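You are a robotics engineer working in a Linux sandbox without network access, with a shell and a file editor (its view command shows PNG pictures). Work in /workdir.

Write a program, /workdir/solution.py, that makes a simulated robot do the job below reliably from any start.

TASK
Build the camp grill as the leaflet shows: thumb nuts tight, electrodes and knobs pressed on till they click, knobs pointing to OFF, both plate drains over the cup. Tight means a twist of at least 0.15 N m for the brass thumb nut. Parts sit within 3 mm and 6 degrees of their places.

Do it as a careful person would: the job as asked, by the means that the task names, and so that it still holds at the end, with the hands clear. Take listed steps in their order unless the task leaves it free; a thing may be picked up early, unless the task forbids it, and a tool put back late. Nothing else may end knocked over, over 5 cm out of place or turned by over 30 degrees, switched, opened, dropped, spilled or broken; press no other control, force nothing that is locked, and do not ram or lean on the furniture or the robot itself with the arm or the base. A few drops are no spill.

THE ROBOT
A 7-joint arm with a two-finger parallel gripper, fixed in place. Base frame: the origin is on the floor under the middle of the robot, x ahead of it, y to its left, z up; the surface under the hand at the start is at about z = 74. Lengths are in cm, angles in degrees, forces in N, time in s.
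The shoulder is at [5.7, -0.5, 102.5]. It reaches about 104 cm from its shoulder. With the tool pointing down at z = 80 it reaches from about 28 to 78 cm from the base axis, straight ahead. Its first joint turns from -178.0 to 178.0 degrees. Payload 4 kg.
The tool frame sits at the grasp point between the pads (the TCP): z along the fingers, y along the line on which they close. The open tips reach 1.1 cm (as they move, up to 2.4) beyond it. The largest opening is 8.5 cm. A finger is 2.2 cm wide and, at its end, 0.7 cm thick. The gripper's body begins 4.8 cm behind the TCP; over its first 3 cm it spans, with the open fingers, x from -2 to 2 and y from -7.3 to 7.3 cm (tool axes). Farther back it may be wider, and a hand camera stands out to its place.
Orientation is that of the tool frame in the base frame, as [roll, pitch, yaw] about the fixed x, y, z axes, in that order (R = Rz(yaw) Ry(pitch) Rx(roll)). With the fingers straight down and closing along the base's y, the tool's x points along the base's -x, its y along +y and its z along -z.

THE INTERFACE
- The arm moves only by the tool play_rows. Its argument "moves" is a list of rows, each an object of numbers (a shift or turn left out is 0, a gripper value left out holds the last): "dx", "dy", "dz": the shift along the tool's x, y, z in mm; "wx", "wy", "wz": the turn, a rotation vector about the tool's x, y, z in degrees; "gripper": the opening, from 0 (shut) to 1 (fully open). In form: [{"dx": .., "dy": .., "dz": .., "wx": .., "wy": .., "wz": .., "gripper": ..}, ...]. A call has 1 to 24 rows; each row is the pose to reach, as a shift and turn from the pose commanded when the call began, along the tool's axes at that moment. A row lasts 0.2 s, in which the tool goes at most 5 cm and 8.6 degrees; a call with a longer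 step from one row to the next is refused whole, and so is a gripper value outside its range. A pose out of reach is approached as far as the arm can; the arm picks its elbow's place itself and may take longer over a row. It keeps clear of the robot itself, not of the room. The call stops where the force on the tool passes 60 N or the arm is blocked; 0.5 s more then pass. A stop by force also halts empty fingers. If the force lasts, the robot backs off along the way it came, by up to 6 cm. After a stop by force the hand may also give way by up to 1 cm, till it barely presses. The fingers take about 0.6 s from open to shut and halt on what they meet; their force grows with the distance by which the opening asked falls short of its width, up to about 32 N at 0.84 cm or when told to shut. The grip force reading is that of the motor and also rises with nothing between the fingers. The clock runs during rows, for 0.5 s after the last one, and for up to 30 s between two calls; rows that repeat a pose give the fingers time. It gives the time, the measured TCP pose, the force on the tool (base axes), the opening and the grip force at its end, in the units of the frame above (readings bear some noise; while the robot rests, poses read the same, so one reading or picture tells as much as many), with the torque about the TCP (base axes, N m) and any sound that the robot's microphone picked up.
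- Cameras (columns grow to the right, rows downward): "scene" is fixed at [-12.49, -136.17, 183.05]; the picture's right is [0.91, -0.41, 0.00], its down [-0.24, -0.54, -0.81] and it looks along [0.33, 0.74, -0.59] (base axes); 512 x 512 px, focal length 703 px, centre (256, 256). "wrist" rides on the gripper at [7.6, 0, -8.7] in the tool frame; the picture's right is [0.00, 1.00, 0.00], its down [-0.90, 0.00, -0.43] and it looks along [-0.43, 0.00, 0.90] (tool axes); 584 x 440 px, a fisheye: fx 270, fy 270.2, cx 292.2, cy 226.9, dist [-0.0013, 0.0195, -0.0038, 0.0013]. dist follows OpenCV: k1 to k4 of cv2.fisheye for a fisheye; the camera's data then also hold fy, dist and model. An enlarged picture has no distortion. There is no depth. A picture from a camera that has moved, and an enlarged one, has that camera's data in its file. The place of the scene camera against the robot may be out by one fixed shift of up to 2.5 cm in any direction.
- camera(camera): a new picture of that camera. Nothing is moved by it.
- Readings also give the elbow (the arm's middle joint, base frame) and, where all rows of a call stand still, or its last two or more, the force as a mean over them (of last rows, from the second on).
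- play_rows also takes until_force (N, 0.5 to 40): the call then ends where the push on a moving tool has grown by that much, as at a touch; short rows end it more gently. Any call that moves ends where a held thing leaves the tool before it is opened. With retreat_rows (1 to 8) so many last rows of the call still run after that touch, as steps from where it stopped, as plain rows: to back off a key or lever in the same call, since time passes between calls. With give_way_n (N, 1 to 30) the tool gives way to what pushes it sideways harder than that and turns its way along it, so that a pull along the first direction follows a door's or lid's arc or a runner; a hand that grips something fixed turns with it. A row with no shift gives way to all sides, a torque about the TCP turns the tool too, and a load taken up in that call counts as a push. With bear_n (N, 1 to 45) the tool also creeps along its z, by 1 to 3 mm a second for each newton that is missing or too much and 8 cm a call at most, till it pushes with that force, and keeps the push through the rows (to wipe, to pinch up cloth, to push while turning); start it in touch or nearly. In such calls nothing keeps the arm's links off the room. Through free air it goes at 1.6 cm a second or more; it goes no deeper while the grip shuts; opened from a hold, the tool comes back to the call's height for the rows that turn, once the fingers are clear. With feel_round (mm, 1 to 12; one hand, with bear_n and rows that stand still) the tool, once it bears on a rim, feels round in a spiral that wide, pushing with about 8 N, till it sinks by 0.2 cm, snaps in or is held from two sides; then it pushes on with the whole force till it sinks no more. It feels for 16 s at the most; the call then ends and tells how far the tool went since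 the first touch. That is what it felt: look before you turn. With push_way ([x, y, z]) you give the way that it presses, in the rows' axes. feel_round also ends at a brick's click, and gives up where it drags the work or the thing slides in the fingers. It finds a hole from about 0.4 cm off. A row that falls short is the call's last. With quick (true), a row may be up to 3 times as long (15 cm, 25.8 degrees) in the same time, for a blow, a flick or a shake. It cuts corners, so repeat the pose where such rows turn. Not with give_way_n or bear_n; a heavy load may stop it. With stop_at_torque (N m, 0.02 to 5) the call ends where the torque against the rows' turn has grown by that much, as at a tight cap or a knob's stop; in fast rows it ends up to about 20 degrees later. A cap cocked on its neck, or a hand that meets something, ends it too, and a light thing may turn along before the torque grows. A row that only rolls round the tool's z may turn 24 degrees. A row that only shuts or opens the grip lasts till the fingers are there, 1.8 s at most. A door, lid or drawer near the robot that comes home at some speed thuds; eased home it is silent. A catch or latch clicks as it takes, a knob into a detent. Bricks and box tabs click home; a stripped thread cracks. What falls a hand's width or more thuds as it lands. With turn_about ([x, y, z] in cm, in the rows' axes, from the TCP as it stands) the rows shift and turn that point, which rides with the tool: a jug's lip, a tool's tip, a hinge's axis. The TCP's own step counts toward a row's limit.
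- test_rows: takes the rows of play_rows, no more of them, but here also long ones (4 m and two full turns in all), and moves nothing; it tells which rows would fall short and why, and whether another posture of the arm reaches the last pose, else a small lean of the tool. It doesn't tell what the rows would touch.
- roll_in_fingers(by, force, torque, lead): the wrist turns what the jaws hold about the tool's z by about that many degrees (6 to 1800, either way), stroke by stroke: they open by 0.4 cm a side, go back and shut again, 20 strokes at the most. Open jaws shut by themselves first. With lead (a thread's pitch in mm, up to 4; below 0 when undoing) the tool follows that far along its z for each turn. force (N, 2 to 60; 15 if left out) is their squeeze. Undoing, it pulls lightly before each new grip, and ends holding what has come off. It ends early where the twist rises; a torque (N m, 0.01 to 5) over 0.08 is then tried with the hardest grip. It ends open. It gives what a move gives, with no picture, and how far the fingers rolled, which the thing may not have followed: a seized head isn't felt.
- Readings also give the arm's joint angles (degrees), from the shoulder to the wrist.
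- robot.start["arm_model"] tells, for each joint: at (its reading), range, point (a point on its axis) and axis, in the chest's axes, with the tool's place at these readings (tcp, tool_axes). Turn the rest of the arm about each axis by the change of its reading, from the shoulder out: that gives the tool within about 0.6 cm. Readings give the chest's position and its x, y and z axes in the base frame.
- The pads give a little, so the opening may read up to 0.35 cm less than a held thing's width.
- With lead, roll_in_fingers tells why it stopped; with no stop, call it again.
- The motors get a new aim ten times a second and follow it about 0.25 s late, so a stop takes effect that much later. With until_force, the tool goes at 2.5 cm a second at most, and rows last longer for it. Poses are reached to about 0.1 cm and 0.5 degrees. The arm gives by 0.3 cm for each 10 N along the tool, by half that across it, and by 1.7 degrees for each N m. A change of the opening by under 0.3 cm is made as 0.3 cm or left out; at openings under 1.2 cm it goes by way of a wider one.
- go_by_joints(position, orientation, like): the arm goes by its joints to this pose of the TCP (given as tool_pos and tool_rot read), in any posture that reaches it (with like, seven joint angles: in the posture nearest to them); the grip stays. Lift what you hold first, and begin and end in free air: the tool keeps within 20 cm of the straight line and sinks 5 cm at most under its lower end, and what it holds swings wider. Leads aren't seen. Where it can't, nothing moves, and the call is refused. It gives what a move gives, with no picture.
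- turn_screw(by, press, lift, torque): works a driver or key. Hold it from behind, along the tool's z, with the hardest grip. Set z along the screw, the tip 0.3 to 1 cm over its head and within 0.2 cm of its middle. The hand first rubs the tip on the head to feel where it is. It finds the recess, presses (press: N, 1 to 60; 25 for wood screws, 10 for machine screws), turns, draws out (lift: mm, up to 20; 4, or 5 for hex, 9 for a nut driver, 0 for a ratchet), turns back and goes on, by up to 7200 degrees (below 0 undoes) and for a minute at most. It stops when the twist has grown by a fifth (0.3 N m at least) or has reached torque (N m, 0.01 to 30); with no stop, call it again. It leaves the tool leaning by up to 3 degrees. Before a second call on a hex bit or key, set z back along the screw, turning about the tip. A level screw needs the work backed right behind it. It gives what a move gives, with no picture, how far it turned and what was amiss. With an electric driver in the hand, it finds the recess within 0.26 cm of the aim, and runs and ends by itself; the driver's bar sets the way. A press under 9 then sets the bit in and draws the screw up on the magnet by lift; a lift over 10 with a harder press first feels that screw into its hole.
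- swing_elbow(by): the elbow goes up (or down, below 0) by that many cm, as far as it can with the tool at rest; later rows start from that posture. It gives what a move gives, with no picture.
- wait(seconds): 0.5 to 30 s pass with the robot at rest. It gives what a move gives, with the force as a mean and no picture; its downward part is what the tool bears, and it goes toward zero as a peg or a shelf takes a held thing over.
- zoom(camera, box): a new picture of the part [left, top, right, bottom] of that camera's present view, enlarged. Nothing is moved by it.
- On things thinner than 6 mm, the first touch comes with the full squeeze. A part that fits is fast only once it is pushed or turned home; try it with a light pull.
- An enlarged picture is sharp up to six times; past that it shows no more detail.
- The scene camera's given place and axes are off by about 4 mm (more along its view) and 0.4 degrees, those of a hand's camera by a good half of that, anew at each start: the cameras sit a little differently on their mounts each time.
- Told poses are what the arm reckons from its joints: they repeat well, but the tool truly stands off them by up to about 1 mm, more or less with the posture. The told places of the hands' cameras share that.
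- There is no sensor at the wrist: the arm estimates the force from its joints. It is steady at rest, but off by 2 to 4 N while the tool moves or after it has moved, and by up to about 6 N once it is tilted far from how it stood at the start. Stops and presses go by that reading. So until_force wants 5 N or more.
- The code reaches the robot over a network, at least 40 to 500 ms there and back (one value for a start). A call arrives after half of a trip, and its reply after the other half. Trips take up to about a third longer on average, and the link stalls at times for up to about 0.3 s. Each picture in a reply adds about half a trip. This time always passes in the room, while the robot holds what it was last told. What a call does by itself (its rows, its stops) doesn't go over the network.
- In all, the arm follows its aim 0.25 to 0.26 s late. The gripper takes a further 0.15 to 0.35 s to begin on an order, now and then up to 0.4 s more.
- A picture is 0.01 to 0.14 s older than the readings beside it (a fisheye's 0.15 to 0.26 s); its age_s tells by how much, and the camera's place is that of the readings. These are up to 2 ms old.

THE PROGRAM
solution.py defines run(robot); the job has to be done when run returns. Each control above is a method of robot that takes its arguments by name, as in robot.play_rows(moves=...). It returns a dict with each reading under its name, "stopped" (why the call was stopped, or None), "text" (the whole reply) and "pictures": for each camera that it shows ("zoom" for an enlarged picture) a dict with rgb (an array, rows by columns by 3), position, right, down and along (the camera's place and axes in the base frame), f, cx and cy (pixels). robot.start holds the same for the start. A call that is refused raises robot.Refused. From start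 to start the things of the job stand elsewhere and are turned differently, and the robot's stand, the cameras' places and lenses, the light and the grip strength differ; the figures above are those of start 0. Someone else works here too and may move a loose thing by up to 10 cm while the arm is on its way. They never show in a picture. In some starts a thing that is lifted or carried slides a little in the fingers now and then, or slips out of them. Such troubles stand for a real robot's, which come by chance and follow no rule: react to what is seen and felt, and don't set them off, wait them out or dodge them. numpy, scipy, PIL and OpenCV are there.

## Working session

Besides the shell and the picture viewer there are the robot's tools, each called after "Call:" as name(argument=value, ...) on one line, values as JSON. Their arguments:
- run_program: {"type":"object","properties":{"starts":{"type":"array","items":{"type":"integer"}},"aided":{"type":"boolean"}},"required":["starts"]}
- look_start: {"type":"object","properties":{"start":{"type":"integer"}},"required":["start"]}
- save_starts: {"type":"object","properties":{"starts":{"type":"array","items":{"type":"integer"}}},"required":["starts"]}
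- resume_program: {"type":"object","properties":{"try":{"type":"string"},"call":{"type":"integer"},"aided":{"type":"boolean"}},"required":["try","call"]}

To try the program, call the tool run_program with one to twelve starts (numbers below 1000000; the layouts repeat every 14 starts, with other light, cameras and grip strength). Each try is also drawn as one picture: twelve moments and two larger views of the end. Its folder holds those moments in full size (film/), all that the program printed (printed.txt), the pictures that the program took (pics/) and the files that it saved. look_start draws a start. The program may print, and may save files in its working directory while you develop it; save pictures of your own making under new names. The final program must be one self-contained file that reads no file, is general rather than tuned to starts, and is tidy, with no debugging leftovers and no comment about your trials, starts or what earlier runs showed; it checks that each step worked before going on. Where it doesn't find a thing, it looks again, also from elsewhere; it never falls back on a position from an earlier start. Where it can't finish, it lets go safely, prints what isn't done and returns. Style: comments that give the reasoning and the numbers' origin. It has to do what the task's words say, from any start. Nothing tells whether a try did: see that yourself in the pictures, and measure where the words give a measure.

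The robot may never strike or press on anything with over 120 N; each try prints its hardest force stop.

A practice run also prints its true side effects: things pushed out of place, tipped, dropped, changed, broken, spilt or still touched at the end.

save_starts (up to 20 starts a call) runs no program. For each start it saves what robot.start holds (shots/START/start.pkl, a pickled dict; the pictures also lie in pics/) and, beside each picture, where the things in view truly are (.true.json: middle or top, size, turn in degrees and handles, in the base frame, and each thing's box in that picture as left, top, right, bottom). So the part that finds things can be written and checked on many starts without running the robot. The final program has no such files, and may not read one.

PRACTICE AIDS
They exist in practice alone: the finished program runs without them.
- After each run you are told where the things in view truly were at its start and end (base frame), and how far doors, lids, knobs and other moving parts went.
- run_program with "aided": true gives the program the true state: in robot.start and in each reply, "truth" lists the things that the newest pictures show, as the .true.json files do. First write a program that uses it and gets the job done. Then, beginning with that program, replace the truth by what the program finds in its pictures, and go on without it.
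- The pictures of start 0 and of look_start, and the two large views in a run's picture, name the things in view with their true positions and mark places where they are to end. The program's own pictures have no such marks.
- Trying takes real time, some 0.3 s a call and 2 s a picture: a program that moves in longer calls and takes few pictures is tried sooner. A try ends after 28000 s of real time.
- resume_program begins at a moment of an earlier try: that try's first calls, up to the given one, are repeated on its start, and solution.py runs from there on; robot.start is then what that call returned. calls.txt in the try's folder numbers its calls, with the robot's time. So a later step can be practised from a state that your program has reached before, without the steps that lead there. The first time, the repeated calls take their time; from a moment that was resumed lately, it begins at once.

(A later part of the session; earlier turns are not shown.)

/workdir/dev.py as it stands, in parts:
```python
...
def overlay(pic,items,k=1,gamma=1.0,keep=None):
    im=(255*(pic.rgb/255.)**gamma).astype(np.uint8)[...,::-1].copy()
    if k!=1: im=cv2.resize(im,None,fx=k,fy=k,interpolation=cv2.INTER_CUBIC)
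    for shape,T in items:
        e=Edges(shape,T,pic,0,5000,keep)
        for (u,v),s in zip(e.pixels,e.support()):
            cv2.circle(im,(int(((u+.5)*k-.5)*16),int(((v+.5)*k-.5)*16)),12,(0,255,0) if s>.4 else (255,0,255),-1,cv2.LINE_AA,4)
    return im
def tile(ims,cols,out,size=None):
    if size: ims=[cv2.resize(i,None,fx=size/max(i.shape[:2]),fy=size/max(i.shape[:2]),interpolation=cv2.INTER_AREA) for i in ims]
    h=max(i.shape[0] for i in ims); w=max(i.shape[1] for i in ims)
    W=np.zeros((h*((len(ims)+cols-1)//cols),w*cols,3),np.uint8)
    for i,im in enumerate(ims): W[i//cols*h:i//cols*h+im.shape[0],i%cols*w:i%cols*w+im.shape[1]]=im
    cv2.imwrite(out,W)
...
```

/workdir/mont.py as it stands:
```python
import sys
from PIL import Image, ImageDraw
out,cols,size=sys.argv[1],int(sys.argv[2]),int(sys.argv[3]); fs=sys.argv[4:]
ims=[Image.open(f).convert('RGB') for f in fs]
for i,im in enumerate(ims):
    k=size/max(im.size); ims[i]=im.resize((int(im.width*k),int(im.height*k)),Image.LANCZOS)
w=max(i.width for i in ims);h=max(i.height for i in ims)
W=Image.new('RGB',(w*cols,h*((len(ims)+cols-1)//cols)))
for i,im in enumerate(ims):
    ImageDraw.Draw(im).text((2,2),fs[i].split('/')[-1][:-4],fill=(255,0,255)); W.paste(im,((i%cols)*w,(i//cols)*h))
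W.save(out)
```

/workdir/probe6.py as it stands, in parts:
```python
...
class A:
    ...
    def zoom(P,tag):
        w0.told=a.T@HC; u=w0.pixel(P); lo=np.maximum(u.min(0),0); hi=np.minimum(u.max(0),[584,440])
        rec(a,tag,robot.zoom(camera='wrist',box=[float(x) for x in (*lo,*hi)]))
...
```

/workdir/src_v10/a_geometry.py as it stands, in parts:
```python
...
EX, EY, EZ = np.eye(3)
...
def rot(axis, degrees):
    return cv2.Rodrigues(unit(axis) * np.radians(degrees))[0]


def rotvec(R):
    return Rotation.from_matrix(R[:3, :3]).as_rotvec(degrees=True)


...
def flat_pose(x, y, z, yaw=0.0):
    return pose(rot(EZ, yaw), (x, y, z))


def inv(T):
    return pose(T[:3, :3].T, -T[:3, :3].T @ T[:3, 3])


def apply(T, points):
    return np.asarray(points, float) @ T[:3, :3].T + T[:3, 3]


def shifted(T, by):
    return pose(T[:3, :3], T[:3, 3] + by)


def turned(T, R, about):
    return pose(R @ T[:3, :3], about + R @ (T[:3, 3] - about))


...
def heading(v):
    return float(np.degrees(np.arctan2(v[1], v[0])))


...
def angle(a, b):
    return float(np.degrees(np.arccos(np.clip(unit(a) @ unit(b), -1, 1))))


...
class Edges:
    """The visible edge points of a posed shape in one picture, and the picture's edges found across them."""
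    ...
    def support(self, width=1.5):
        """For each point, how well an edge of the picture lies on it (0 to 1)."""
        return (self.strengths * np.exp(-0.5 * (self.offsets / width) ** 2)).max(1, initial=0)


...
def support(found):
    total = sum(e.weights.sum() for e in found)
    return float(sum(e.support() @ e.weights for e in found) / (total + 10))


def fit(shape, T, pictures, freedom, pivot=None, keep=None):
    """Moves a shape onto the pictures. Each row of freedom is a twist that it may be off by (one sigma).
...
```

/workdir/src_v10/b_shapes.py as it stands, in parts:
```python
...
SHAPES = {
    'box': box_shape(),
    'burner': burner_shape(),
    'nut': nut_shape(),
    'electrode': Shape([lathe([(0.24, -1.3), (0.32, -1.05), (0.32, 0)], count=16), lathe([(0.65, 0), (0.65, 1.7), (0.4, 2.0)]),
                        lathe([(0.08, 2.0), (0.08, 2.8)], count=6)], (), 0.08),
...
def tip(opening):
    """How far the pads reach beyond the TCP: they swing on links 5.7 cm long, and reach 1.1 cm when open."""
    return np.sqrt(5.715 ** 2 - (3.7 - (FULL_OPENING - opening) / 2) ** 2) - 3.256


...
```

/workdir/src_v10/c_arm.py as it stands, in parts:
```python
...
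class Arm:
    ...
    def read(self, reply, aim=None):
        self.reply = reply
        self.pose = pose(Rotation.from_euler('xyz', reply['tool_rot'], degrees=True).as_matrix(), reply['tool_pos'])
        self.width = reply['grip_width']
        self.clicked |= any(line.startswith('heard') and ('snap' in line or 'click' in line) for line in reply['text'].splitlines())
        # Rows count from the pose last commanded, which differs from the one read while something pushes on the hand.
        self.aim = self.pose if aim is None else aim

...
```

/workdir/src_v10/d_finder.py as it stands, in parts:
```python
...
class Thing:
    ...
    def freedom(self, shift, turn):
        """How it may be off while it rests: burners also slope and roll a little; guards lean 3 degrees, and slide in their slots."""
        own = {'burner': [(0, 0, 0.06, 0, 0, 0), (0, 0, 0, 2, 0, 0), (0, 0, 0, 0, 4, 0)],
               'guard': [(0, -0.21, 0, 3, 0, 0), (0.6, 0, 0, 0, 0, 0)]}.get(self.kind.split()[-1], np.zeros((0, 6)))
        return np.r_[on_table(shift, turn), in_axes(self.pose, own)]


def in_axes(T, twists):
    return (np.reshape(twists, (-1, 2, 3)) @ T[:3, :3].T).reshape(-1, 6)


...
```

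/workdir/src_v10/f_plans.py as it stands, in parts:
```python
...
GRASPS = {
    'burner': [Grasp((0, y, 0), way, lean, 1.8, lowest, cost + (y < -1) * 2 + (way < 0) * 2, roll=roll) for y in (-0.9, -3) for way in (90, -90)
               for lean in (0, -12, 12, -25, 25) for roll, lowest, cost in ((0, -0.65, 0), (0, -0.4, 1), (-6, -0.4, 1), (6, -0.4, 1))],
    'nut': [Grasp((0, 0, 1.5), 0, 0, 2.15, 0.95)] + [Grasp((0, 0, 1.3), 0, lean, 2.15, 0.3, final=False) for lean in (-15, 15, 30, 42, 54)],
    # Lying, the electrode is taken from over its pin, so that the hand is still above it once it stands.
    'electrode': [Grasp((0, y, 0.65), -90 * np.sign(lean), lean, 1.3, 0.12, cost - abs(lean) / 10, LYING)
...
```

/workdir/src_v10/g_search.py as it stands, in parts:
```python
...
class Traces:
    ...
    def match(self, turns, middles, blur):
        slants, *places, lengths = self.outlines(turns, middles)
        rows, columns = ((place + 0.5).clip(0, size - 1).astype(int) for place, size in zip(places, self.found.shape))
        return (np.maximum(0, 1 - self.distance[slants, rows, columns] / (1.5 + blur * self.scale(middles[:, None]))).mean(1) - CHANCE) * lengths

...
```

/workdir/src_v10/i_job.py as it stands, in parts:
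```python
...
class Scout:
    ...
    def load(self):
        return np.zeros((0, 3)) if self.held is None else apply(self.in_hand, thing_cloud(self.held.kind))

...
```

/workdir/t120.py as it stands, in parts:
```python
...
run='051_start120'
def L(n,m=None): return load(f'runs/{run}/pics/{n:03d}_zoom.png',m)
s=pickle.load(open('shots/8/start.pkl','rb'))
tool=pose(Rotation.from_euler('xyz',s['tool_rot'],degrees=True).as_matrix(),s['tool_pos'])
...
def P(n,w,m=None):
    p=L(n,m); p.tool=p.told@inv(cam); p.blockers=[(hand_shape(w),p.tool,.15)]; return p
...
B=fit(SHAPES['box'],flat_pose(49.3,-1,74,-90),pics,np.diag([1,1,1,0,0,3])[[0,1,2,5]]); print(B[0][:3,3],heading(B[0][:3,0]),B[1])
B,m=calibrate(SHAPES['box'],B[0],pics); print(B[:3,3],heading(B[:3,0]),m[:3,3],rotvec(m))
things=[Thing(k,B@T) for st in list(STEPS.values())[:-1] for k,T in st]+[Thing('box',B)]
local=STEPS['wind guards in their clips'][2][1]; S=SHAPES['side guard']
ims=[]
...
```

View /workdir/pics/m.jpg

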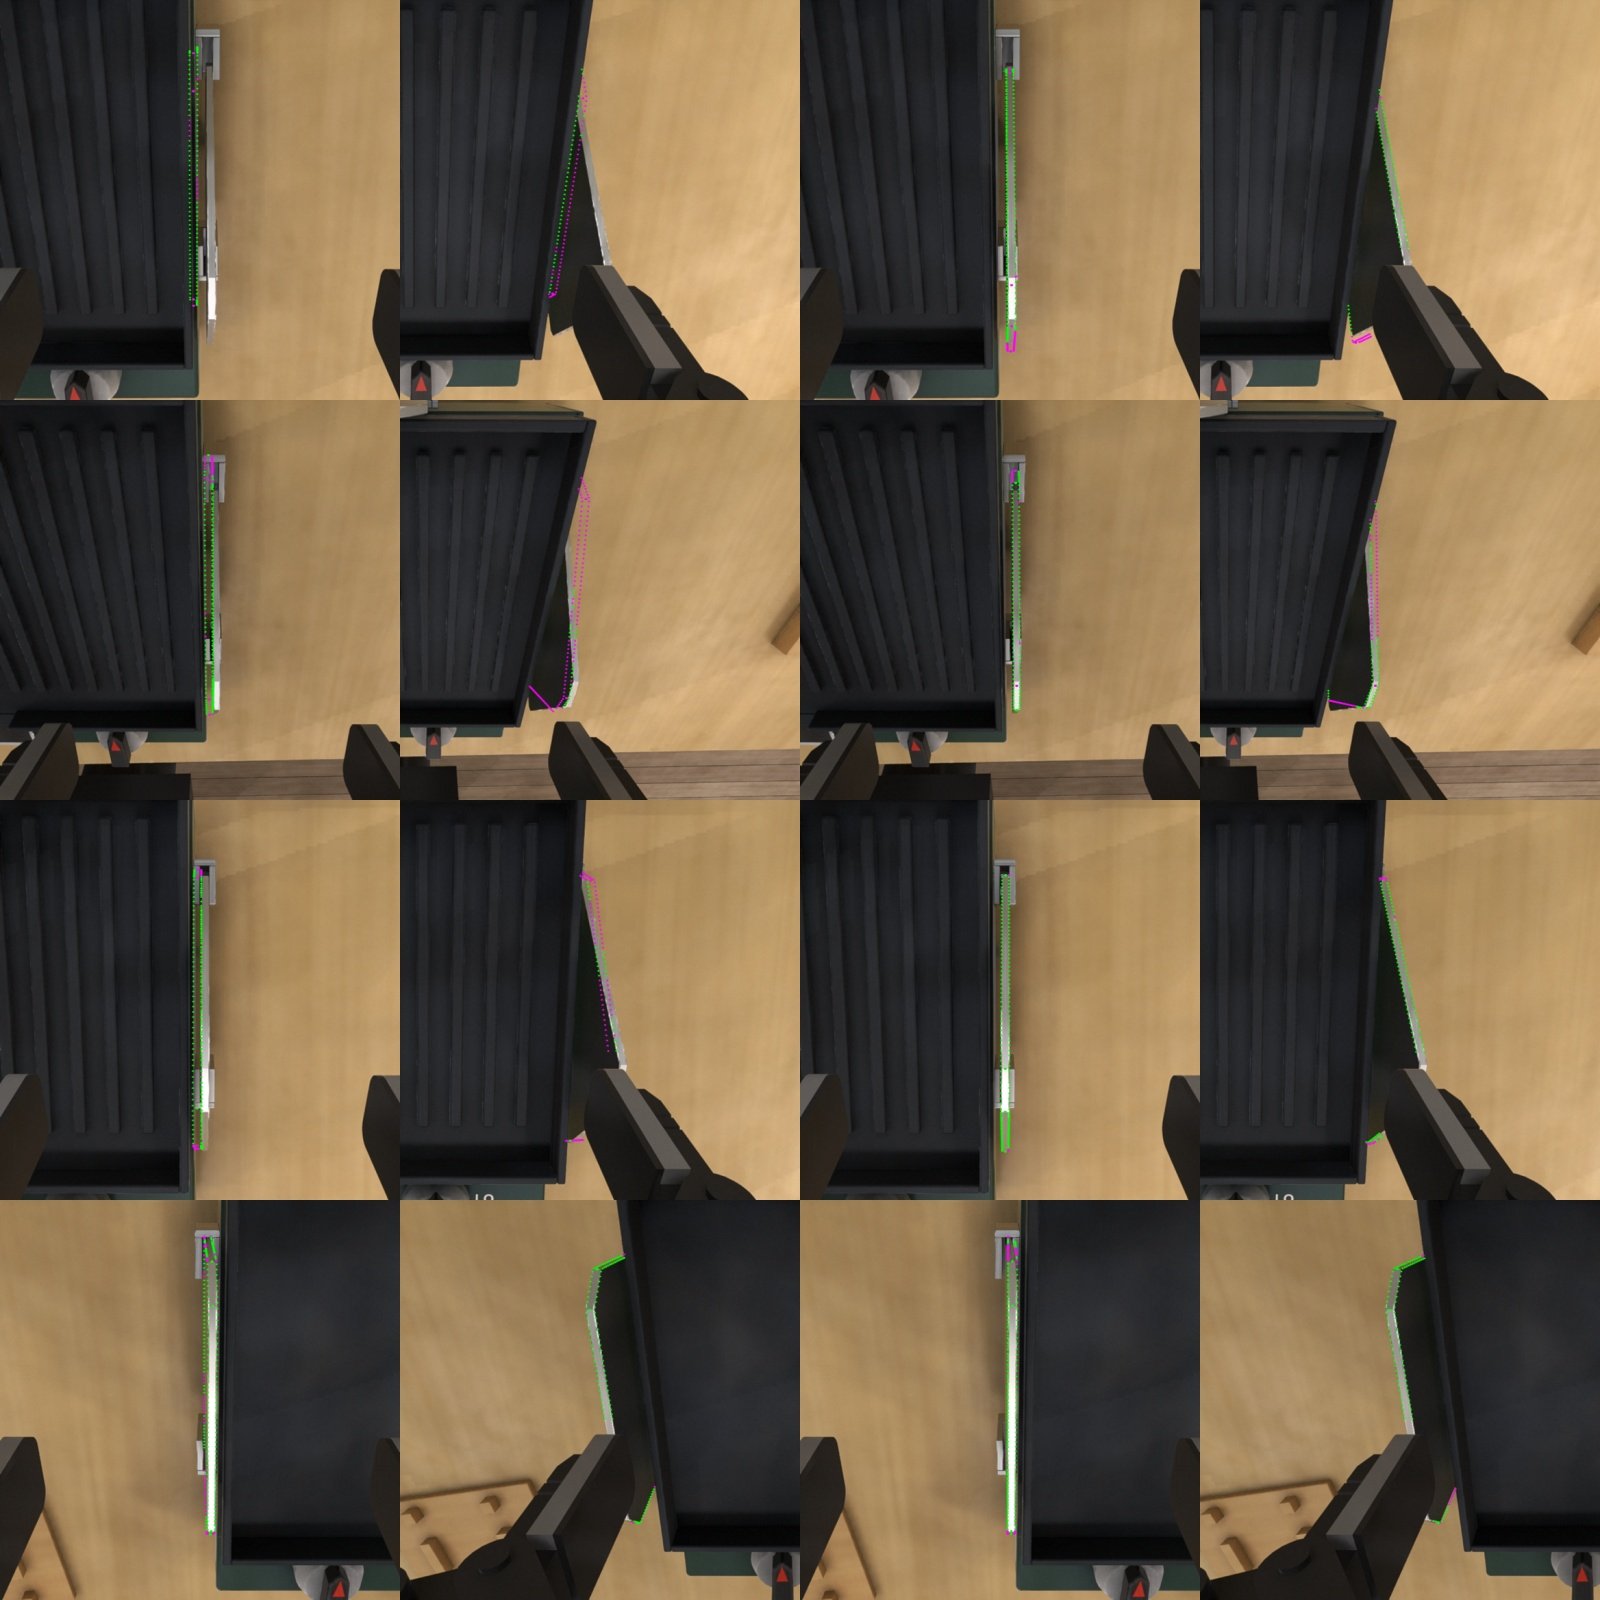

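```bash
cd /workdir && cat > t120b.py <<'E'
exec(open('t120.py').read().split("ims=[]")[0])
ims=[]
for n,kind in ((643,'side guard'),(650,'side guard'),(672,'side guard'),(693,'side guard'),(699,'side guard'),(706,'side guard'),(712,'side guard')):
    p=P(n,0.3,m); S=SHAPES[kind]
    g=min(GRASPS[kind],key=lambda g: angle((p.tool@inv(g.pose))[:3,2],EZ))
    T0=p.tool@inv(g.pose); pinch=apply(p.tool,(0,0,tip(.3)-.8))
    print(n,'grasp',GRASPS[kind].index(g),T0[:3,3])
    res=[]
    for name,x in (('narrow',[.2,.04,.015,.2,.7,.3]),('wide',[.6,.08,.4,.6,2.1,.9]),('plane',[.6,.08,.4,.6,10,.9])):
        T,sh=fit(S,T0,[p],in_axes(p.tool,np.diag(x)),pinch); d=inv(p.tool)@T@inv(inv(p.tool)@T0)
        print('   ',name,apply(d,(0,0,tip(.3)-.8))-(0,0,tip(.3)-.8),rotvec(d),round(sh,2)); res.append(T)
    out=[]
    for a in range(-30,31,6):
        T,sh=fit(S,turned(T0,rot(p.tool[:3,1],a),pinch),[p],in_axes(p.tool,np.diag([.4,.08,.2,.6,3,.9])),pinch); d=inv(p.tool)@T@inv(inv(p.tool)@T0)
        out.append((round(sh,2),round(rotvec(d)[1],1),(apply(d,(0,0,tip(.3)-.8))-(0,0,tip(.3)-.8))[[0,2]].round(2).tolist(),T))
    out.sort(key=lambda x:-x[0]); print('   ',[tuple(map(lambda v:v if isinstance(v,list) else float(v),o[:3])) for o in out[:5]])
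    ims+=[overlay(p,[(S,T)],2)[100:1100,600:900] for T in (res[0],out[0][3])]
tile(ims[:8],8,'pics/m.jpg',800)
E
python3 t120b.py
```

```text
[24, 27, 30, 33, 35]
[49.783 -0.998 73.502] -92.00128134266146 0.49535071611603776
[49.717 -1.022 73.752] -91.96696620576905 [ 0.07   0.102 -0.224] [-0.205 -0.064  0.006]
643 grasp 0 [ 51.908 -19.87   82.213]
    narrow [-0.001 -0.046  0.   ] [-0.043 -0.027  0.033] 0.31
    wide [-0.954 -0.053  0.394] [-0.204 -1.842  0.191] 0.46
    plane [-1.21  -0.053  0.014] [ -0.134 -11.692   0.155] 0.6
    [(0.52, -5.2, [-0.94, -0.01]), (0.49, -3.4, [-0.91, 0.08]), (0.47, -30.1, [0.06, 0.05]), (0.45, -18.3, [0.13, 0.05]), (0.44, -24.2, [0.07, 0.05])]
650 grasp 0 [ 52.955 -19.689  82.817]
    narrow [ 0.049 -0.048  0.   ] [-0.017  0.03   0.074] 0.32
    wide [-1.1   -0.061  0.608] [ 0.088 -3.54   0.209] 0.46
    plane [-1.045 -0.053 -0.39 ] [ -0.138 -13.223   0.169] 0.6
    [(0.56, -8.0, [-1.05, 0.03]), (0.52, -6.2, [-1.03, 0.12]), (0.5, -30.1, [-0.02, 0.03]), (0.49, -24.3, [-0.01, 0.04]), (0.49, -18.5, [0.05, 0.05])]
672 grasp 1 [ 51.95  -19.871  82.299]
    narrow [-0.167 -0.02   0.   ] [-0.007 -0.116 -0.024] 0.5
    wide [ 0.357 -0.027  0.558] [-0.026 -1.228  0.035] 0.65
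    plane [ 0.664 -0.027  0.234] [ -0.055 -19.232   0.009] 0.65
    [(0.67, -27.2, [0.7, 0.06]), (0.65, -21.1, [0.77, 0.03]), (0.63, -19.4, [0.68, 0.11]), (0.62, -17.6, [0.6, 0.17]), (0.62, 13.2, [-0.74, 0.48])]
693 grasp 0 [53.211 17.312 82.146]
    narrow [-0.032 -0.047  0.   ] [-0.    -0.028  0.039] 0.33
    wide [-1.008 -0.062  0.274] [ 0.276 -1.142  0.218] 0.49
    plane [-1.339 -0.051 -0.05 ] [ -0.191 -11.721   0.209] 0.59
    [(0.49, -4.0, [-1.0, -0.05]), (0.48, -2.1, [-0.97, 0.05]), (0.45, 0.0, [-0.92, 0.15]), (0.44, -29.9, [-0.03, 0.03]), (0.44, -12.3, [0.16, 0.05])]
699 grasp 0 [54.096 17.255 82.588]
    narrow [-0.025 -0.038  0.   ] [-0.035 -0.062  0.151] 0.32
    wide [-1.059 -0.042  0.348] [-0.194 -1.642  0.223] 0.49
    plane [-1.051 -0.045  0.104] [-0.086 -3.663  0.224] 0.5
    [(0.49, -4.6, [-1.04, -0.03]), (0.48, -2.9, [-1.01, 0.07]), (0.45, -0.9, [-0.96, 0.16]), (0.44, -12.6, [0.13, 0.07]), (0.43, -30.1, [-0.05, 0.02])]
706 grasp 0 [54.146 17.364 82.623]
    narrow [-0.02  -0.046  0.   ] [ 0.003 -0.046  0.04 ] 0.32
    wide [-1.217 -0.051  0.611] [-0.034 -2.99   0.205] 0.5
    plane [-1.387 -0.045  0.054] [ -0.135 -13.027   0.153] 0.62
    [(0.5, -5.5, [-1.14, 0.13]), (0.47, -30.0, [-0.14, 0.04]), (0.47, -18.3, [-0.06, 0.07]), (0.46, -12.5, [0.05, 0.07]), (0.45, -24.1, [-0.13, 0.04])]
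712 grasp 0 [54.07  17.304 82.682]
    narrow [-0.07  -0.042  0.001] [-0.01  -0.092  0.1  ] 0.33
    wide [-1.066 -0.051  0.262] [-0.082 -0.455  0.272] 0.49
    plane [-0.739 -0.047  0.226] [ -0.121 -11.953   0.222] 0.6
    [(0.6, -25.4, [-0.53, 0.04]), (0.6, -11.8, [-0.7, 0.04]), (0.59, -31.1, [-0.36, 0.03]), (0.59, -19.1, [-0.65, 0.04]), (0.57, -12.9, [-0.7, 0.05])]
```

View /workdir/pics/m.jpg

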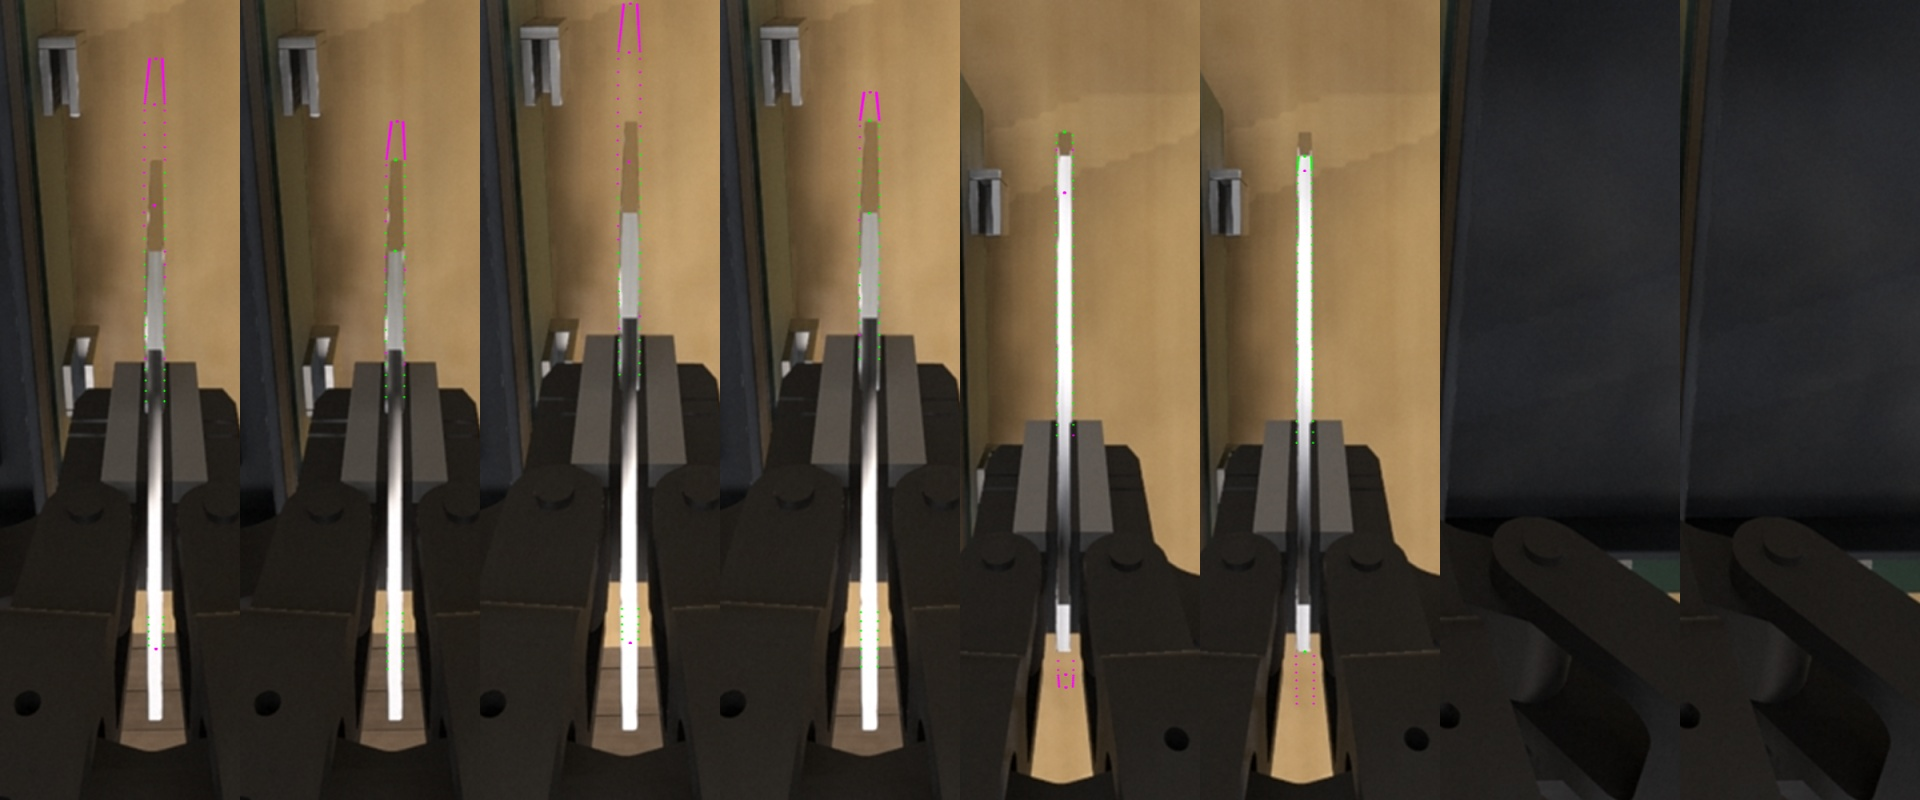

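```bash
cd /workdir && cat > t120c.py <<'E'
exec(open('t120.py').read().split("ims=[]")[0])
for n in (619,626,629,631,633,683,685):
    p=P(n,8.5,m); print(n,p.tool[:3,3],p.tool[:3,2],heading(p.tool[:3,0]))
E
python3 t120c.py; ls runs/051_start120/pics/*zoom.png | sed 's/.*\///; s/_zoom.png//' | tr '\n' ' ' | tail -c 330; python3 mont.py pics/m.jpg 3 520 $(for n in 626 629 631 633 683 685; do echo runs/051_start120/pics/${n}_zoom.png; done)
```

```text
[24, 27, 30, 33, 35]
[49.783 -0.998 73.502] -92.00128134266146 0.49535071611603776
[49.717 -1.022 73.752] -91.96696620576905 [ 0.07   0.102 -0.224] [-0.205 -0.064  0.006]
619 [64.567 -1.484 90.89 ] [-0.005  0.003 -1.   ] 88.07097700378617
626 [62.038 -1.399 90.438] [ 0.    -0.002 -1.   ] 88.57667549977327
629 [55.056 -1.2   90.398] [ 0.    -0.002 -1.   ] 88.54534383910877
631 [54.851 47.961 89.891] [ 0.001 -0.    -1.   ] 0.2581759211227322
633 [54.683 40.907 89.869] [ 0.001  0.    -1.   ] 0.24381951428885035
683 [55.06 44.46 89.9 ] [ 0.     0.003 -1.   ] -0.2496402366052493
685 [55.049 37.46  89.81 ] [-0.     0.003 -1.   ] -0.2522276594363916
7 275 287 296 305 315 327 335 346 356 366 373 375 385 392 395 406 416 420 432 443 447 456 463 465 473 478 485 487 494 499 506 508 510 520 522 524 526 529 531 533 535 537 544 546 548 556 558 560 567 569 571 579 581 583 590 592 594 602 604 606 619 626 629 631 633 643 650 657 659 661 663 672 679 681 683 685 693 699 706 712 719 721 
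```

View /workdir/pics/m.jpg

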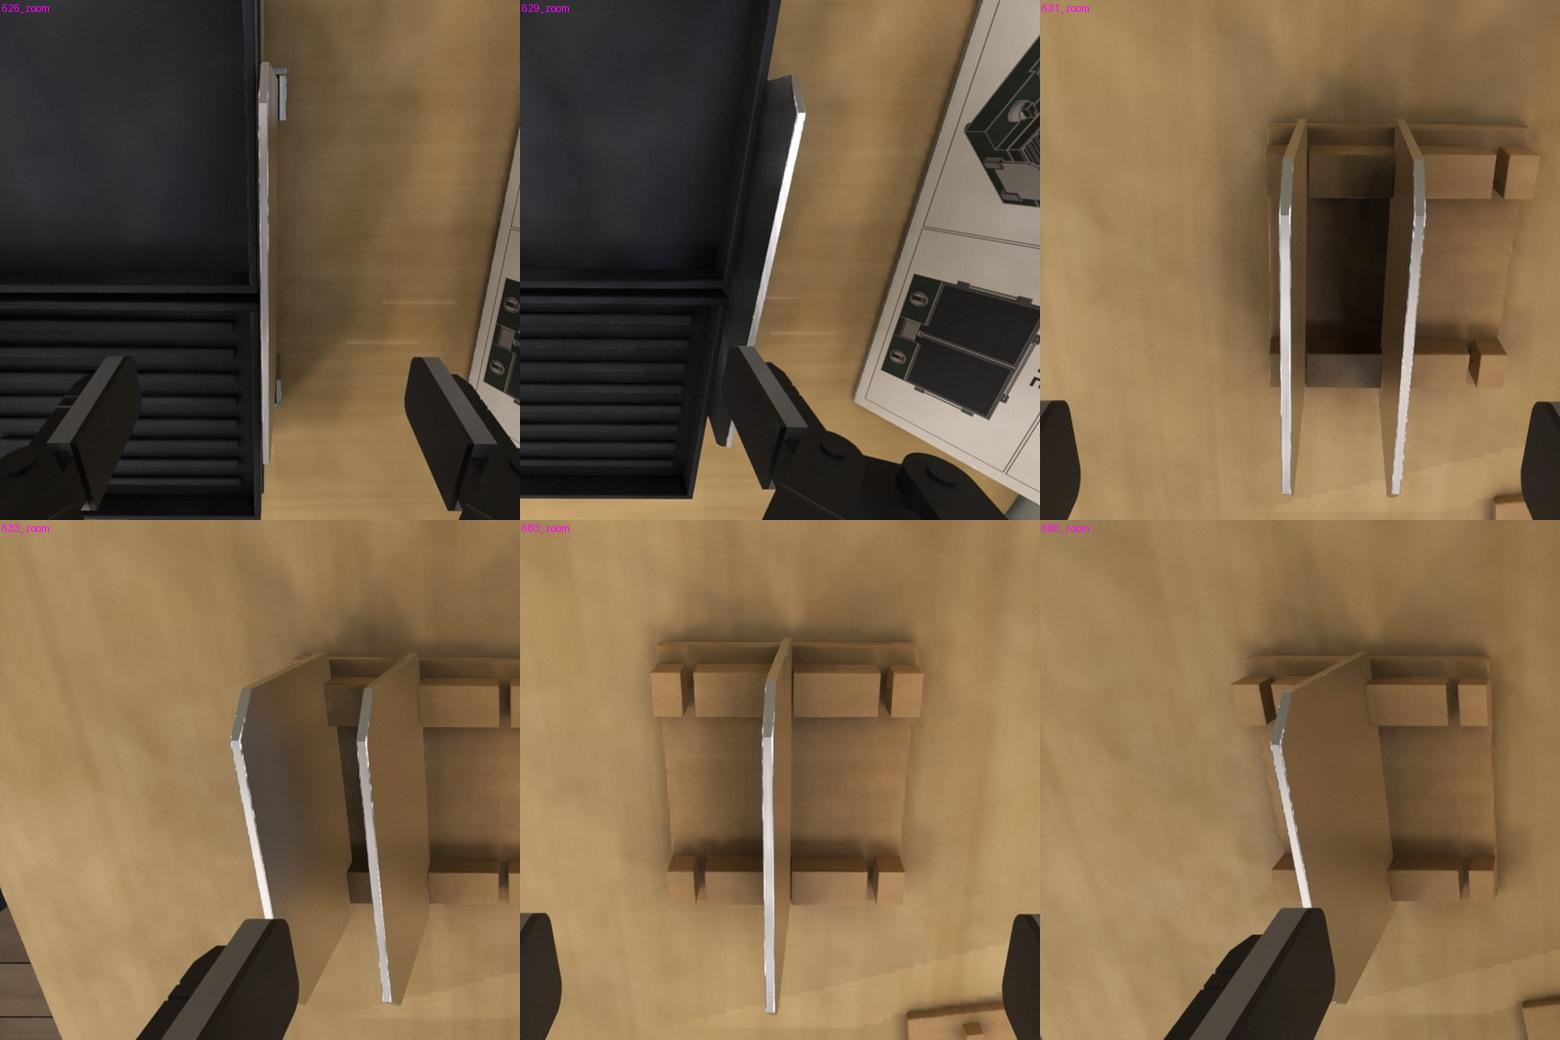

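```bash
cd /workdir && cat > t120c.py <<'E'
exec(open('t120.py').read().split("ims=[]")[0])
S=SHAPES['side guard']
for pair in ((631,633),(683,685)):
    ps=[P(n,8.5,m) for n in pair]; t=ps[0].tool[:3,3]
    T0=flat_pose(t[0],t[1],B[2,3]+.6,0); g=Thing('side guard',T0)
    print(pair,'aimed',t)
    for dx in (0,-1,-2,-3,1,2,3):
        T,sh=fit(S,shifted(T0,dx*EX),ps,g.freedom(.35,2)); print('  ',dx,T[:3,3],rotvec(T),round(sh,2),[round(support([Edges(S,T,p,0,900)]),2) for p in ps])
E
python3 t120c.py; grep -n "rack" runs/051_start120/printed.txt | head; python3 - <<'E'
import glob,json
fs=sorted(glob.glob('/workdir/runs/051_start120/pics/*zoom.json'))
for f in fs:
    d=json.load(open(f)); p=d['position']
    if abs(p[1]-44)<16 and p[0]>48: print(f.split('/')[-1][:3],p,end='; ')
E
```

```text
[24, 27, 30, 33, 35]
[49.783 -0.998 73.502] -92.00128134266146 0.49535071611603776
[49.717 -1.022 73.752] -91.96696620576905 [ 0.07   0.102 -0.224] [-0.205 -0.064  0.006]
(631, 633) aimed [54.851 47.961 89.891]
   0 [54.894 47.985 74.359] [-3.346 -0.003 -0.337] 0.45 [0.51, 0.36]
   -1 [52.576 48.002 74.359] [-3.331 -0.    -0.271] 0.79 [0.83, 0.7]
   -2 [52.576 48.002 74.359] [-3.33  -0.002 -0.27 ] 0.79 [0.83, 0.7]
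   -3 [52.575 48.002 74.359] [-3.33  -0.002 -0.271] 0.79 [0.83, 0.7]
   1 [54.899 47.984 74.359] [-3.346 -0.005 -0.336] 0.45 [0.52, 0.36]
   2 [55.6   47.98  74.359] [-3.351 -0.006 -0.372] 0.4 [0.46, 0.33]
   3 [56.569 47.975 74.359] [-3.334 -0.011 -0.409] 0.39 [0.44, 0.33]
(683, 685) aimed [55.06 44.46 89.9 ]
   0 [54.977 44.42  74.361] [-3.797 -0.003 -0.578] 0.43 [0.49, 0.36]
   -1 [52.545 44.446 74.361] [-3.78   0.005 -0.493] 0.76 [0.81, 0.68]
   -2 [52.545 44.446 74.361] [-3.78   0.001 -0.493] 0.76 [0.81, 0.68]
   -3 [52.545 44.446 74.361] [-3.779  0.002 -0.492] 0.76 [0.81, 0.68]
   1 [54.979 44.42  74.361] [-3.796 -0.004 -0.575] 0.43 [0.48, 0.36]
   2 [56.182 44.407 74.361] [-3.809 -0.008 -0.611] 0.36 [0.4, 0.3]
   3 [57.806 44.384 74.361] [-3.822 -0.009 -0.782] 0.35 [0.4, 0.29]
447 [59.57, 57.23, 95.31]; 508 [60.06, 41.27, 98.35]; 510 [59.97, 34.28, 98.26]; 522 [55.95, 33.71, 104.84]; 524 [49.29, 41.89, 104.82]; 529 [52.07, 34.9, 98.86]; 535 [52.14, 34.79, 98.78]; 631 [62.29, 48.06, 98.47]; 633 [62.12, 41.0, 98.45]; 683 [62.51, 44.46, 98.47]; 685 [62.5, 37.46, 98.38]; 
```

```bash
cd /workdir && cat > tinsp.py <<'E'
import re,glob,collections,numpy as np
D=collections.defaultdict(list)
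for f in sorted(glob.glob('runs/0[345]*/log.txt')):
    run=int(f.split('/')[1][:3])
    if run not in (36,37,39,45,46,49,50): continue
    for l in open(f):
        m=re.match(r'\[(\d+)\] inspect ([a-z ]+) \((.*?)\) \((.*?)\) ([\d.]+)',l)
        if m: D[m[2]].append((float(m[5]),np.linalg.norm(list(map(float,m[3].split()))),f.split('/')[1],m[1],m[3]))
for k,v in D.items():
    s=np.array([x[0] for x in v]); d=np.array([x[1] for x in v])
    print(k,len(v),'support pct 0,1,5,50',np.percentile(s,[0,1,5,50]).round(2),'shift 50,95,99,100',np.percentile(d,[50,95,99,100]).round(2))
    print('     ',[(x[0],x[2][4:],x[3]) for x in sorted(v)[:7]])
    print('     ',[(x[4],x[0],x[2][4:]) for x in sorted(v,key=lambda x:-x[1])[:4]])
E
python3 tinsp.py; sed -n 244,321p src/d_finder.py
```

```text
burner 145 support pct 0,1,5,50 [0.04 0.48 0.55 0.68] shift 50,95,99,100 [0.11 0.41 0.61 0.96]
      [(0.04, 'start76', '153'), (0.45, 'start83', '50'), (0.51, 'start83', '31'), (0.51, 'start91', '30'), (0.53, 'start65', '49'), (0.55, 'start78', '30'), (0.55, 'start71', '33')]
      [('-0.75 0.05 -0.59', 0.77, 'start49'), ('-0.11 -0.24 -0.56', 0.71, 'start84'), ('-0.23 -0.00 -0.55', 0.62, 'start105'), ('-0.25 -0.02 0.54', 0.7, 'start102')]
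nut 193 support pct 0,1,5,50 [0.33 0.36 0.38 0.45] shift 50,95,99,100 [0.09 0.2  0.27 0.57]
      [(0.33, 'start103', '82'), (0.35, 'start47', '76'), (0.36, 'start75', '76'), (0.36, 'start83', '83'), (0.36, 'start53', '68'), (0.37, 'start108', '143'), (0.37, 'start83', '178')]
      [('-0.57 0.02 0.00', 0.44, 'start105'), ('-0.34 0.09 0.00', 0.53, 'start48'), ('-0.15 0.22 0.00', 0.42, 'start75'), ('-0.17 0.20 0.00', 0.43, 'start61')]
electrode 251 support pct 0,1,5,50 [0.16 0.46 0.51 0.57] shift 50,95,99,100 [0.16 0.43 0.52 1.91]
      [(0.16, 'start80', '290'), (0.43, 'start97', '305'), (0.45, 'start45', '244'), (0.48, 'start83', '303'), (0.48, 'start78', '310'), (0.48, 'start71', '247'), (0.49, 'start92', '220')]
      [('-1.53 1.15 0.00', 0.6, 'start105'), ('0.54 -0.18 0.08', 0.53, 'start61'), ('0.30 -0.43 0.00', 0.56, 'start91'), ('0.35 -0.38 0.00', 0.61, 'start82')]
tent 146 support pct 0,1,5,50 [0.05 0.51 0.63 0.76] shift 50,95,99,100 [0.08 0.16 0.26 0.4 ]
      [(0.05, 'start93', '309'), (0.47, 'start84', '333'), (0.56, 'start102', '295'), (0.6, 'start55', '365'), (0.6, 'start73', '307'), (0.61, 'start110', '398'), (0.62, 'start97', '325')]
      [('0.11 -0.38 0.00', 0.05, 'start93'), ('-0.09 -0.26 0.00', 0.78, 'start66'), ('-0.21 0.12 0.00', 0.82, 'start57'), ('-0.18 0.09 0.00', 0.75, 'start53')]
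knob 147 support pct 0,1,5,50 [0.54 0.55 0.58 0.65] shift 50,95,99,100 [0.09 0.22 0.29 0.31]
      [(0.54, 'start91', '412'), (0.55, 'start106', '383'), (0.56, 'start77', '373'), (0.57, 'start78', '441'), (0.57, 'start95', '381'), (0.57, 'start105', '512'), (0.58, 'start83', '381')]
      [('-0.22 0.22 0.00', 0.58, 'start71'), ('0.05 0.29 0.00', 0.61, 'start103'), ('-0.23 -0.17 0.00', 0.71, 'start57'), ('-0.05 -0.25 0.00', 0.65, 'start67')]
cup 75 support pct 0,1,5,50 [0.46 0.47 0.5  0.59] shift 50,95,99,100 [0.14 0.3  0.35 0.37]
      [(0.46, 'start102', '374'), (0.47, 'start60', '381'), (0.48, 'start91', '436'), (0.48, 'start83', '404'), (0.51, 'start95', '424'), (0.53, 'start77', '397'), (0.53, 'start56', '486')]
      [('-0.21 0.30 0.00', 0.7, 'start100'), ('0.08 0.33 0.00', 0.62, 'start86'), ('-0.32 0.07 0.00', 0.61, 'start42'), ('-0.25 0.17 0.00', 0.59, 'start47')]
ribbed plate 71 support pct 0,1,5,50 [0.53 0.53 0.55 0.64] shift 50,95,99,100 [0.08 0.18 0.54 1.31]
      [(0.53, 'start103', '458'), (0.53, 'start104', '456'), (0.54, 'start71', '448'), (0.55, 'start91', '495'), (0.55, 'start104', '459'), (0.56, 'start95', '443'), (0.56, 'start105', '574')]
      [('-1.29 0.22 0.00', 0.53, 'start104'), ('-0.21 -0.02 0.00', 0.6, 'start76'), ('-0.20 0.02 0.00', 0.66, 'start112'), ('-0.18 -0.04 0.00', 0.67, 'start48')]
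flat plate 72 support pct 0,1,5,50 [0.59 0.6  0.63 0.72] shift 50,95,99,100 [0.09 0.17 0.21 0.22]
      [(0.59, 'start60', '399'), (0.61, 'start99', '426'), (0.61, 'start104', '433'), (0.61, 'start71', '427'), (0.64, 'start103', '480'), (0.65, 'start47', '498'), (0.65, 'start91', '475')]
      [('-0.08 0.20 0.00', 0.59, 'start60'), ('-0.14 0.16 0.00', 0.74, 'start98'), ('0.18 0.02 0.00', 0.76, 'start86'), ('-0.02 0.17 0.00', 0.67, 'start110')]
back guard 71 support pct 0,1,5,50 [0.61 0.63 0.67 0.75] shift 50,95,99,100 [0.22 0.46 1.55 1.65]
      [(0.61, 'start84', '471'), (0.64, 'start95', '557'), (0.65, 'start93', '457'), (0.67, 'start71', '590'), (0.67, 'start103', '502'), (0.68, 'start45', '418'), (0.68, 'start46', '411')]
      [('1.59 -0.43 0.01', 0.72, 'start90'), ('1.47 -0.33 0.01', 0.74, 'start104'), ('1.05 0.35 0.01', 0.77, 'start100'), ('0.07 -0.48 0.01', 0.75, 'start73')]
side guard 143 support pct 0,1,5,50 [0.5  0.54 0.64 0.76] shift 50,95,99,100 [0.23 0.53 1.52 1.63]
      [(0.5, 'start98', '623'), (0.54, 'start112', '448'), (0.55, 'start85', '527'), (0.57, 'start89', '557'), (0.58, 'start75', '610'), (0.64, 'start83', '581'), (0.64, 'start103', '523')]
      [('1.57 -0.42 0.01', 0.78, 'start90'), ('1.50 -0.41 0.01', 0.72, 'start90'), ('1.44 -0.33 0.01', 0.78, 'start104'), ('1.37 -0.32 0.01', 0.74, 'start104')]
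rack 31 support pct 0,1,5,50 [0.33 0.35 0.4  0.6 ] shift 50,95,99,100 [0.18 0.52 0.66 0.66]
      [(0.33, 'start87', '715'), (0.4, 'start87', '728'), (0.41, 'start73', '428'), (0.41, 'start87', '719'), (0.44, 'start54', '489'), (0.45, 'start68', '446'), (0.46, 'start82', '435')]
      [('-0.02 -0.66 0.00', 0.33, 'start87'), ('-0.01 -0.66 0.00', 0.41, 'start87'), ('0.08 -0.37 0.00', 0.61, 'start73'), ('-0.20 -0.26 0.00', 0.48, 'start45')]
                                   for i, kind in ((-1, 'back guard'), (0, 'side guard'), (1, 'side guard'))]

# What a look may turn out to be: kinds with their poses in the look's frame.
READINGS = {
    'plate': [(kind, flat_pose(0, 0.6, 0, yaw) @ flat_pose(0, -0.6, 0)) for kind in ('flat plate', 'ribbed plate') for yaw in (0, 90, 180, 270)],
    'full rack': [('full rack', turn) for turn in HALF_TURNS],
    'back guard': [('back guard', flat_pose(0, 0, RACK_FLOOR))],
    'side guard': [('side guard', flat_pose(0, 0, RACK_FLOOR))],
    'burner': [('burner', flat_pose(0, 0.3, 0) @ turn @ rest)
               for turn in HALF_TURNS for rest in (flat_pose(0, 0, 0.9), pose(rot(EX, 4), (0, 0, 1.5)))],
    'nut': [('nut', flat_pose(0, 0, 0, yaw)) for yaw in (0, 30)],
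    'electrode': [('electrode', flat_pose(0, 0.9, 0) @ turn @ flat_pose(0, -0.9, 0) @ LYING) for turn in HALF_TURNS],
}
# How far a look's place and turn may be off (cm, degrees): long things slide along their look.
VAGUE = {'box': (0.8, 3), 'leaflet': (1.5, 2), 'plate': (0.6, 3), 'burner': (0.7, 2), 'full rack': (0.7, 2), 'nut': (0.3, 12),
         'knob': (0.3, 12), 'electrode': (0.3, 10)}
OUTLINE = {'plate': lambda p: (np.abs(p[:, 2] - 1.3) > 0.25) | (np.abs(p[:, 0]) > 6.2) | (p[:, 1] < -7)}  # all but the faint ribs


def lifted(points, z):
    return np.c_[points, np.full(len(points), z)]


# Small spots that tell a thing's front from its back, and the plates apart: drain lip, brass ring, pointer, shank.
SIGNS = {
    'flat plate': [('dark', lifted(patch(5.3, 6.7, -9.2, -8.7), 1.12))],
    'ribbed plate': [('dark', lifted(patch(-6.7, -5.3, -9.2, -8.7), 1.12))],
    'burner': [('~neutral', lifted(patch(-0.2, 0.2, -6.8, -6.45), 0.92)), ('neutral', lifted(flanks(0.7, 4.4, 6.4), 0.22))],
    'knob': [('red', lifted(patch(-0.08, 0.08, 0.55, 0.95), 2.77))],
    'electrode': [('neutral', lifted(patch(-0.1, 0.1, -0.34, -0.34), -0.6)), ('neutral', lifted(patch(-0.1, 0.1, -0.34, -0.34), -0.9)),
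                  ('~neutral', lifted(flanks(0.35, -0.1, -0.1), 2.5))],
}


def signs_shown(thing, pictures, signs=SIGNS):
    """A factor from 0.2 to 1 for each of the thing's signs; a sign that no picture shows counts half."""
    factor = 1.0
    for name, spots in signs.get(thing.kind, ()):
        seen, points = [0.5], apply(thing.pose, spots)
        for picture in pictures:
            pixels = picture.pixel(points)
            free = picture.inside(pixels) & ~picture.blocked(points) & ~thing.shape.hides(spots, apply(inv(thing.pose), picture.eye))
            seen += list(sample(picture.colours[name.lstrip('~')], pixels[None])[0][free])
        factor *= 0.2 + 0.8 * (1 - np.mean(seen) if name[0] == '~' else np.mean(seen))
    if 'plate' in thing.kind:
        # The ribs are faint: from afar a fifth of their edges show, against a thirtieth by chance on the flat plate.
        found = [Edges(SHAPES['ribbed plate'], thing.pose, p, 0, 900, lambda q: ~OUTLINE['plate'](q)) for p in pictures[:3]]
        ribs = ramp(support(found), 0.04, 0.13)
        factor *= 0.3 + 0.7 * (ribs if thing.kind == 'ribbed plate' else 1 - ribs)
    return factor


def best_views(pictures, thing, most):
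    middle = thing.middle[None]
    views = [p for p in pictures if p.inside(p.pixel(middle), 8)[0] and not p.blocked(middle)[0]]
    return sorted(views, key=lambda p: np.linalg.norm(p.eye - middle))[:most]


def recognise(overview, look, count):
    """The best `count` things with this look, by their colours and by how their edges fit, each with its score."""
    found = []
    for colour, T in overview.candidates(look, count + 2):
        if len(found) >= count and colour < 0.5 * found[count - 1][2]:
            break
        tried = []
        for kind, rest in READINGS.get(look, [(look, np.eye(4))]):
            thing = Thing(kind, T @ rest)
            views = best_views(overview.pictures, thing, 4)
            thing.pose, shown = fit(thing.shape, thing.pose, views[:3], thing.freedom(*VAGUE.get(look, (0.4, 5))), keep=OUTLINE.get(look))
            tried.append((shown * signs_shown(thing, views), shown, thing))
        with_signs, shown, thing = max(tried, key=lambda x: x[0])
        # From afar, an electrode's thin shank hardly shows: it may choose between the readings, but not speak against both.
        found.append(((shown if look == 'electrode' else with_signs) * np.sqrt(colour), thing, colour))
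    chosen = []
    for score, thing, _ in sorted(found, key=lambda x: -x[0]):
        if all(np.linalg.norm((thing.middle - other.middle)[:2]) > 1.5 for _, other in chosen):
            chosen.append((score, thing))
    return chosen[:count]
```

```bash
cd /workdir && cat tfits.py; cat tguard.py | head -40
```

```text
from dev import *
import json,glob
def fits(run):
    f=open(f'runs/{run}/fits.pkl','rb'); out=[]
    while True:
        try: out.append(pickle.load(f))
        except EOFError: return out
_P={}
def pic_for(run,told,mount,blockers,width):
    if run not in _P: _P[run]=[(j,json.load(open(j))) for j in sorted(glob.glob(f'runs/{run}/pics/*zoom.json'))]
    c=[(j,d) for j,d in _P[run] if np.allclose(d['position'],told[:3,3],atol=.003)]
    j,d=c[-1]; d=dict(d); d['rgb']=cv2.imread(j[:-5]+'.png')[...,::-1].copy(); p=Picture(d,mount)
    p.blockers=[(SHAPES[n] if n else hand_shape(round(width,1)),B,g) for n,B,g in blockers]; return p
from tfits import *
import sys,re
for run in sys.argv[1:]:
    F=fits(run); seen=set(); L=open(f'runs/{run}/log.txt').read()
    for n,kind,T,freedom,pivot,r,hand,width,ps in F:
        if 'guard' not in kind or pivot is None or len(ps)!=1 or n in seen: continue
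        seen.add(n)
        if len(seen)>4: break
        try: p=pic_for(run,*ps[0],width)
        except Exception as e: print('x',e); continue
        out=[]
        for d in (0,.5,1,1.5):
            U,s=fit(SHAPES[kind],shifted(T,-d*EZ),[p],in_axes(hand,np.diag([.3,.05,.2,.6,1.5,.6])),pivot)
            D=inv(hand)@U@inv(T)@hand; pin=apply(inv(hand),pivot); v=apply(D,pin)-pin
            out.append('%.2f(x%.1f z%.1f p%.0f t%.0f)'%(s,v[0],v[2],rotvec(D)[1],rotvec(D)[0]))
        m=re.search(r'\[%d\] landed (\S+)'%(n+2),L)
        print(run,n,kind[:4],'%.2f'%r[1],*out,'landed',m and m.group(1),flush=True)
```

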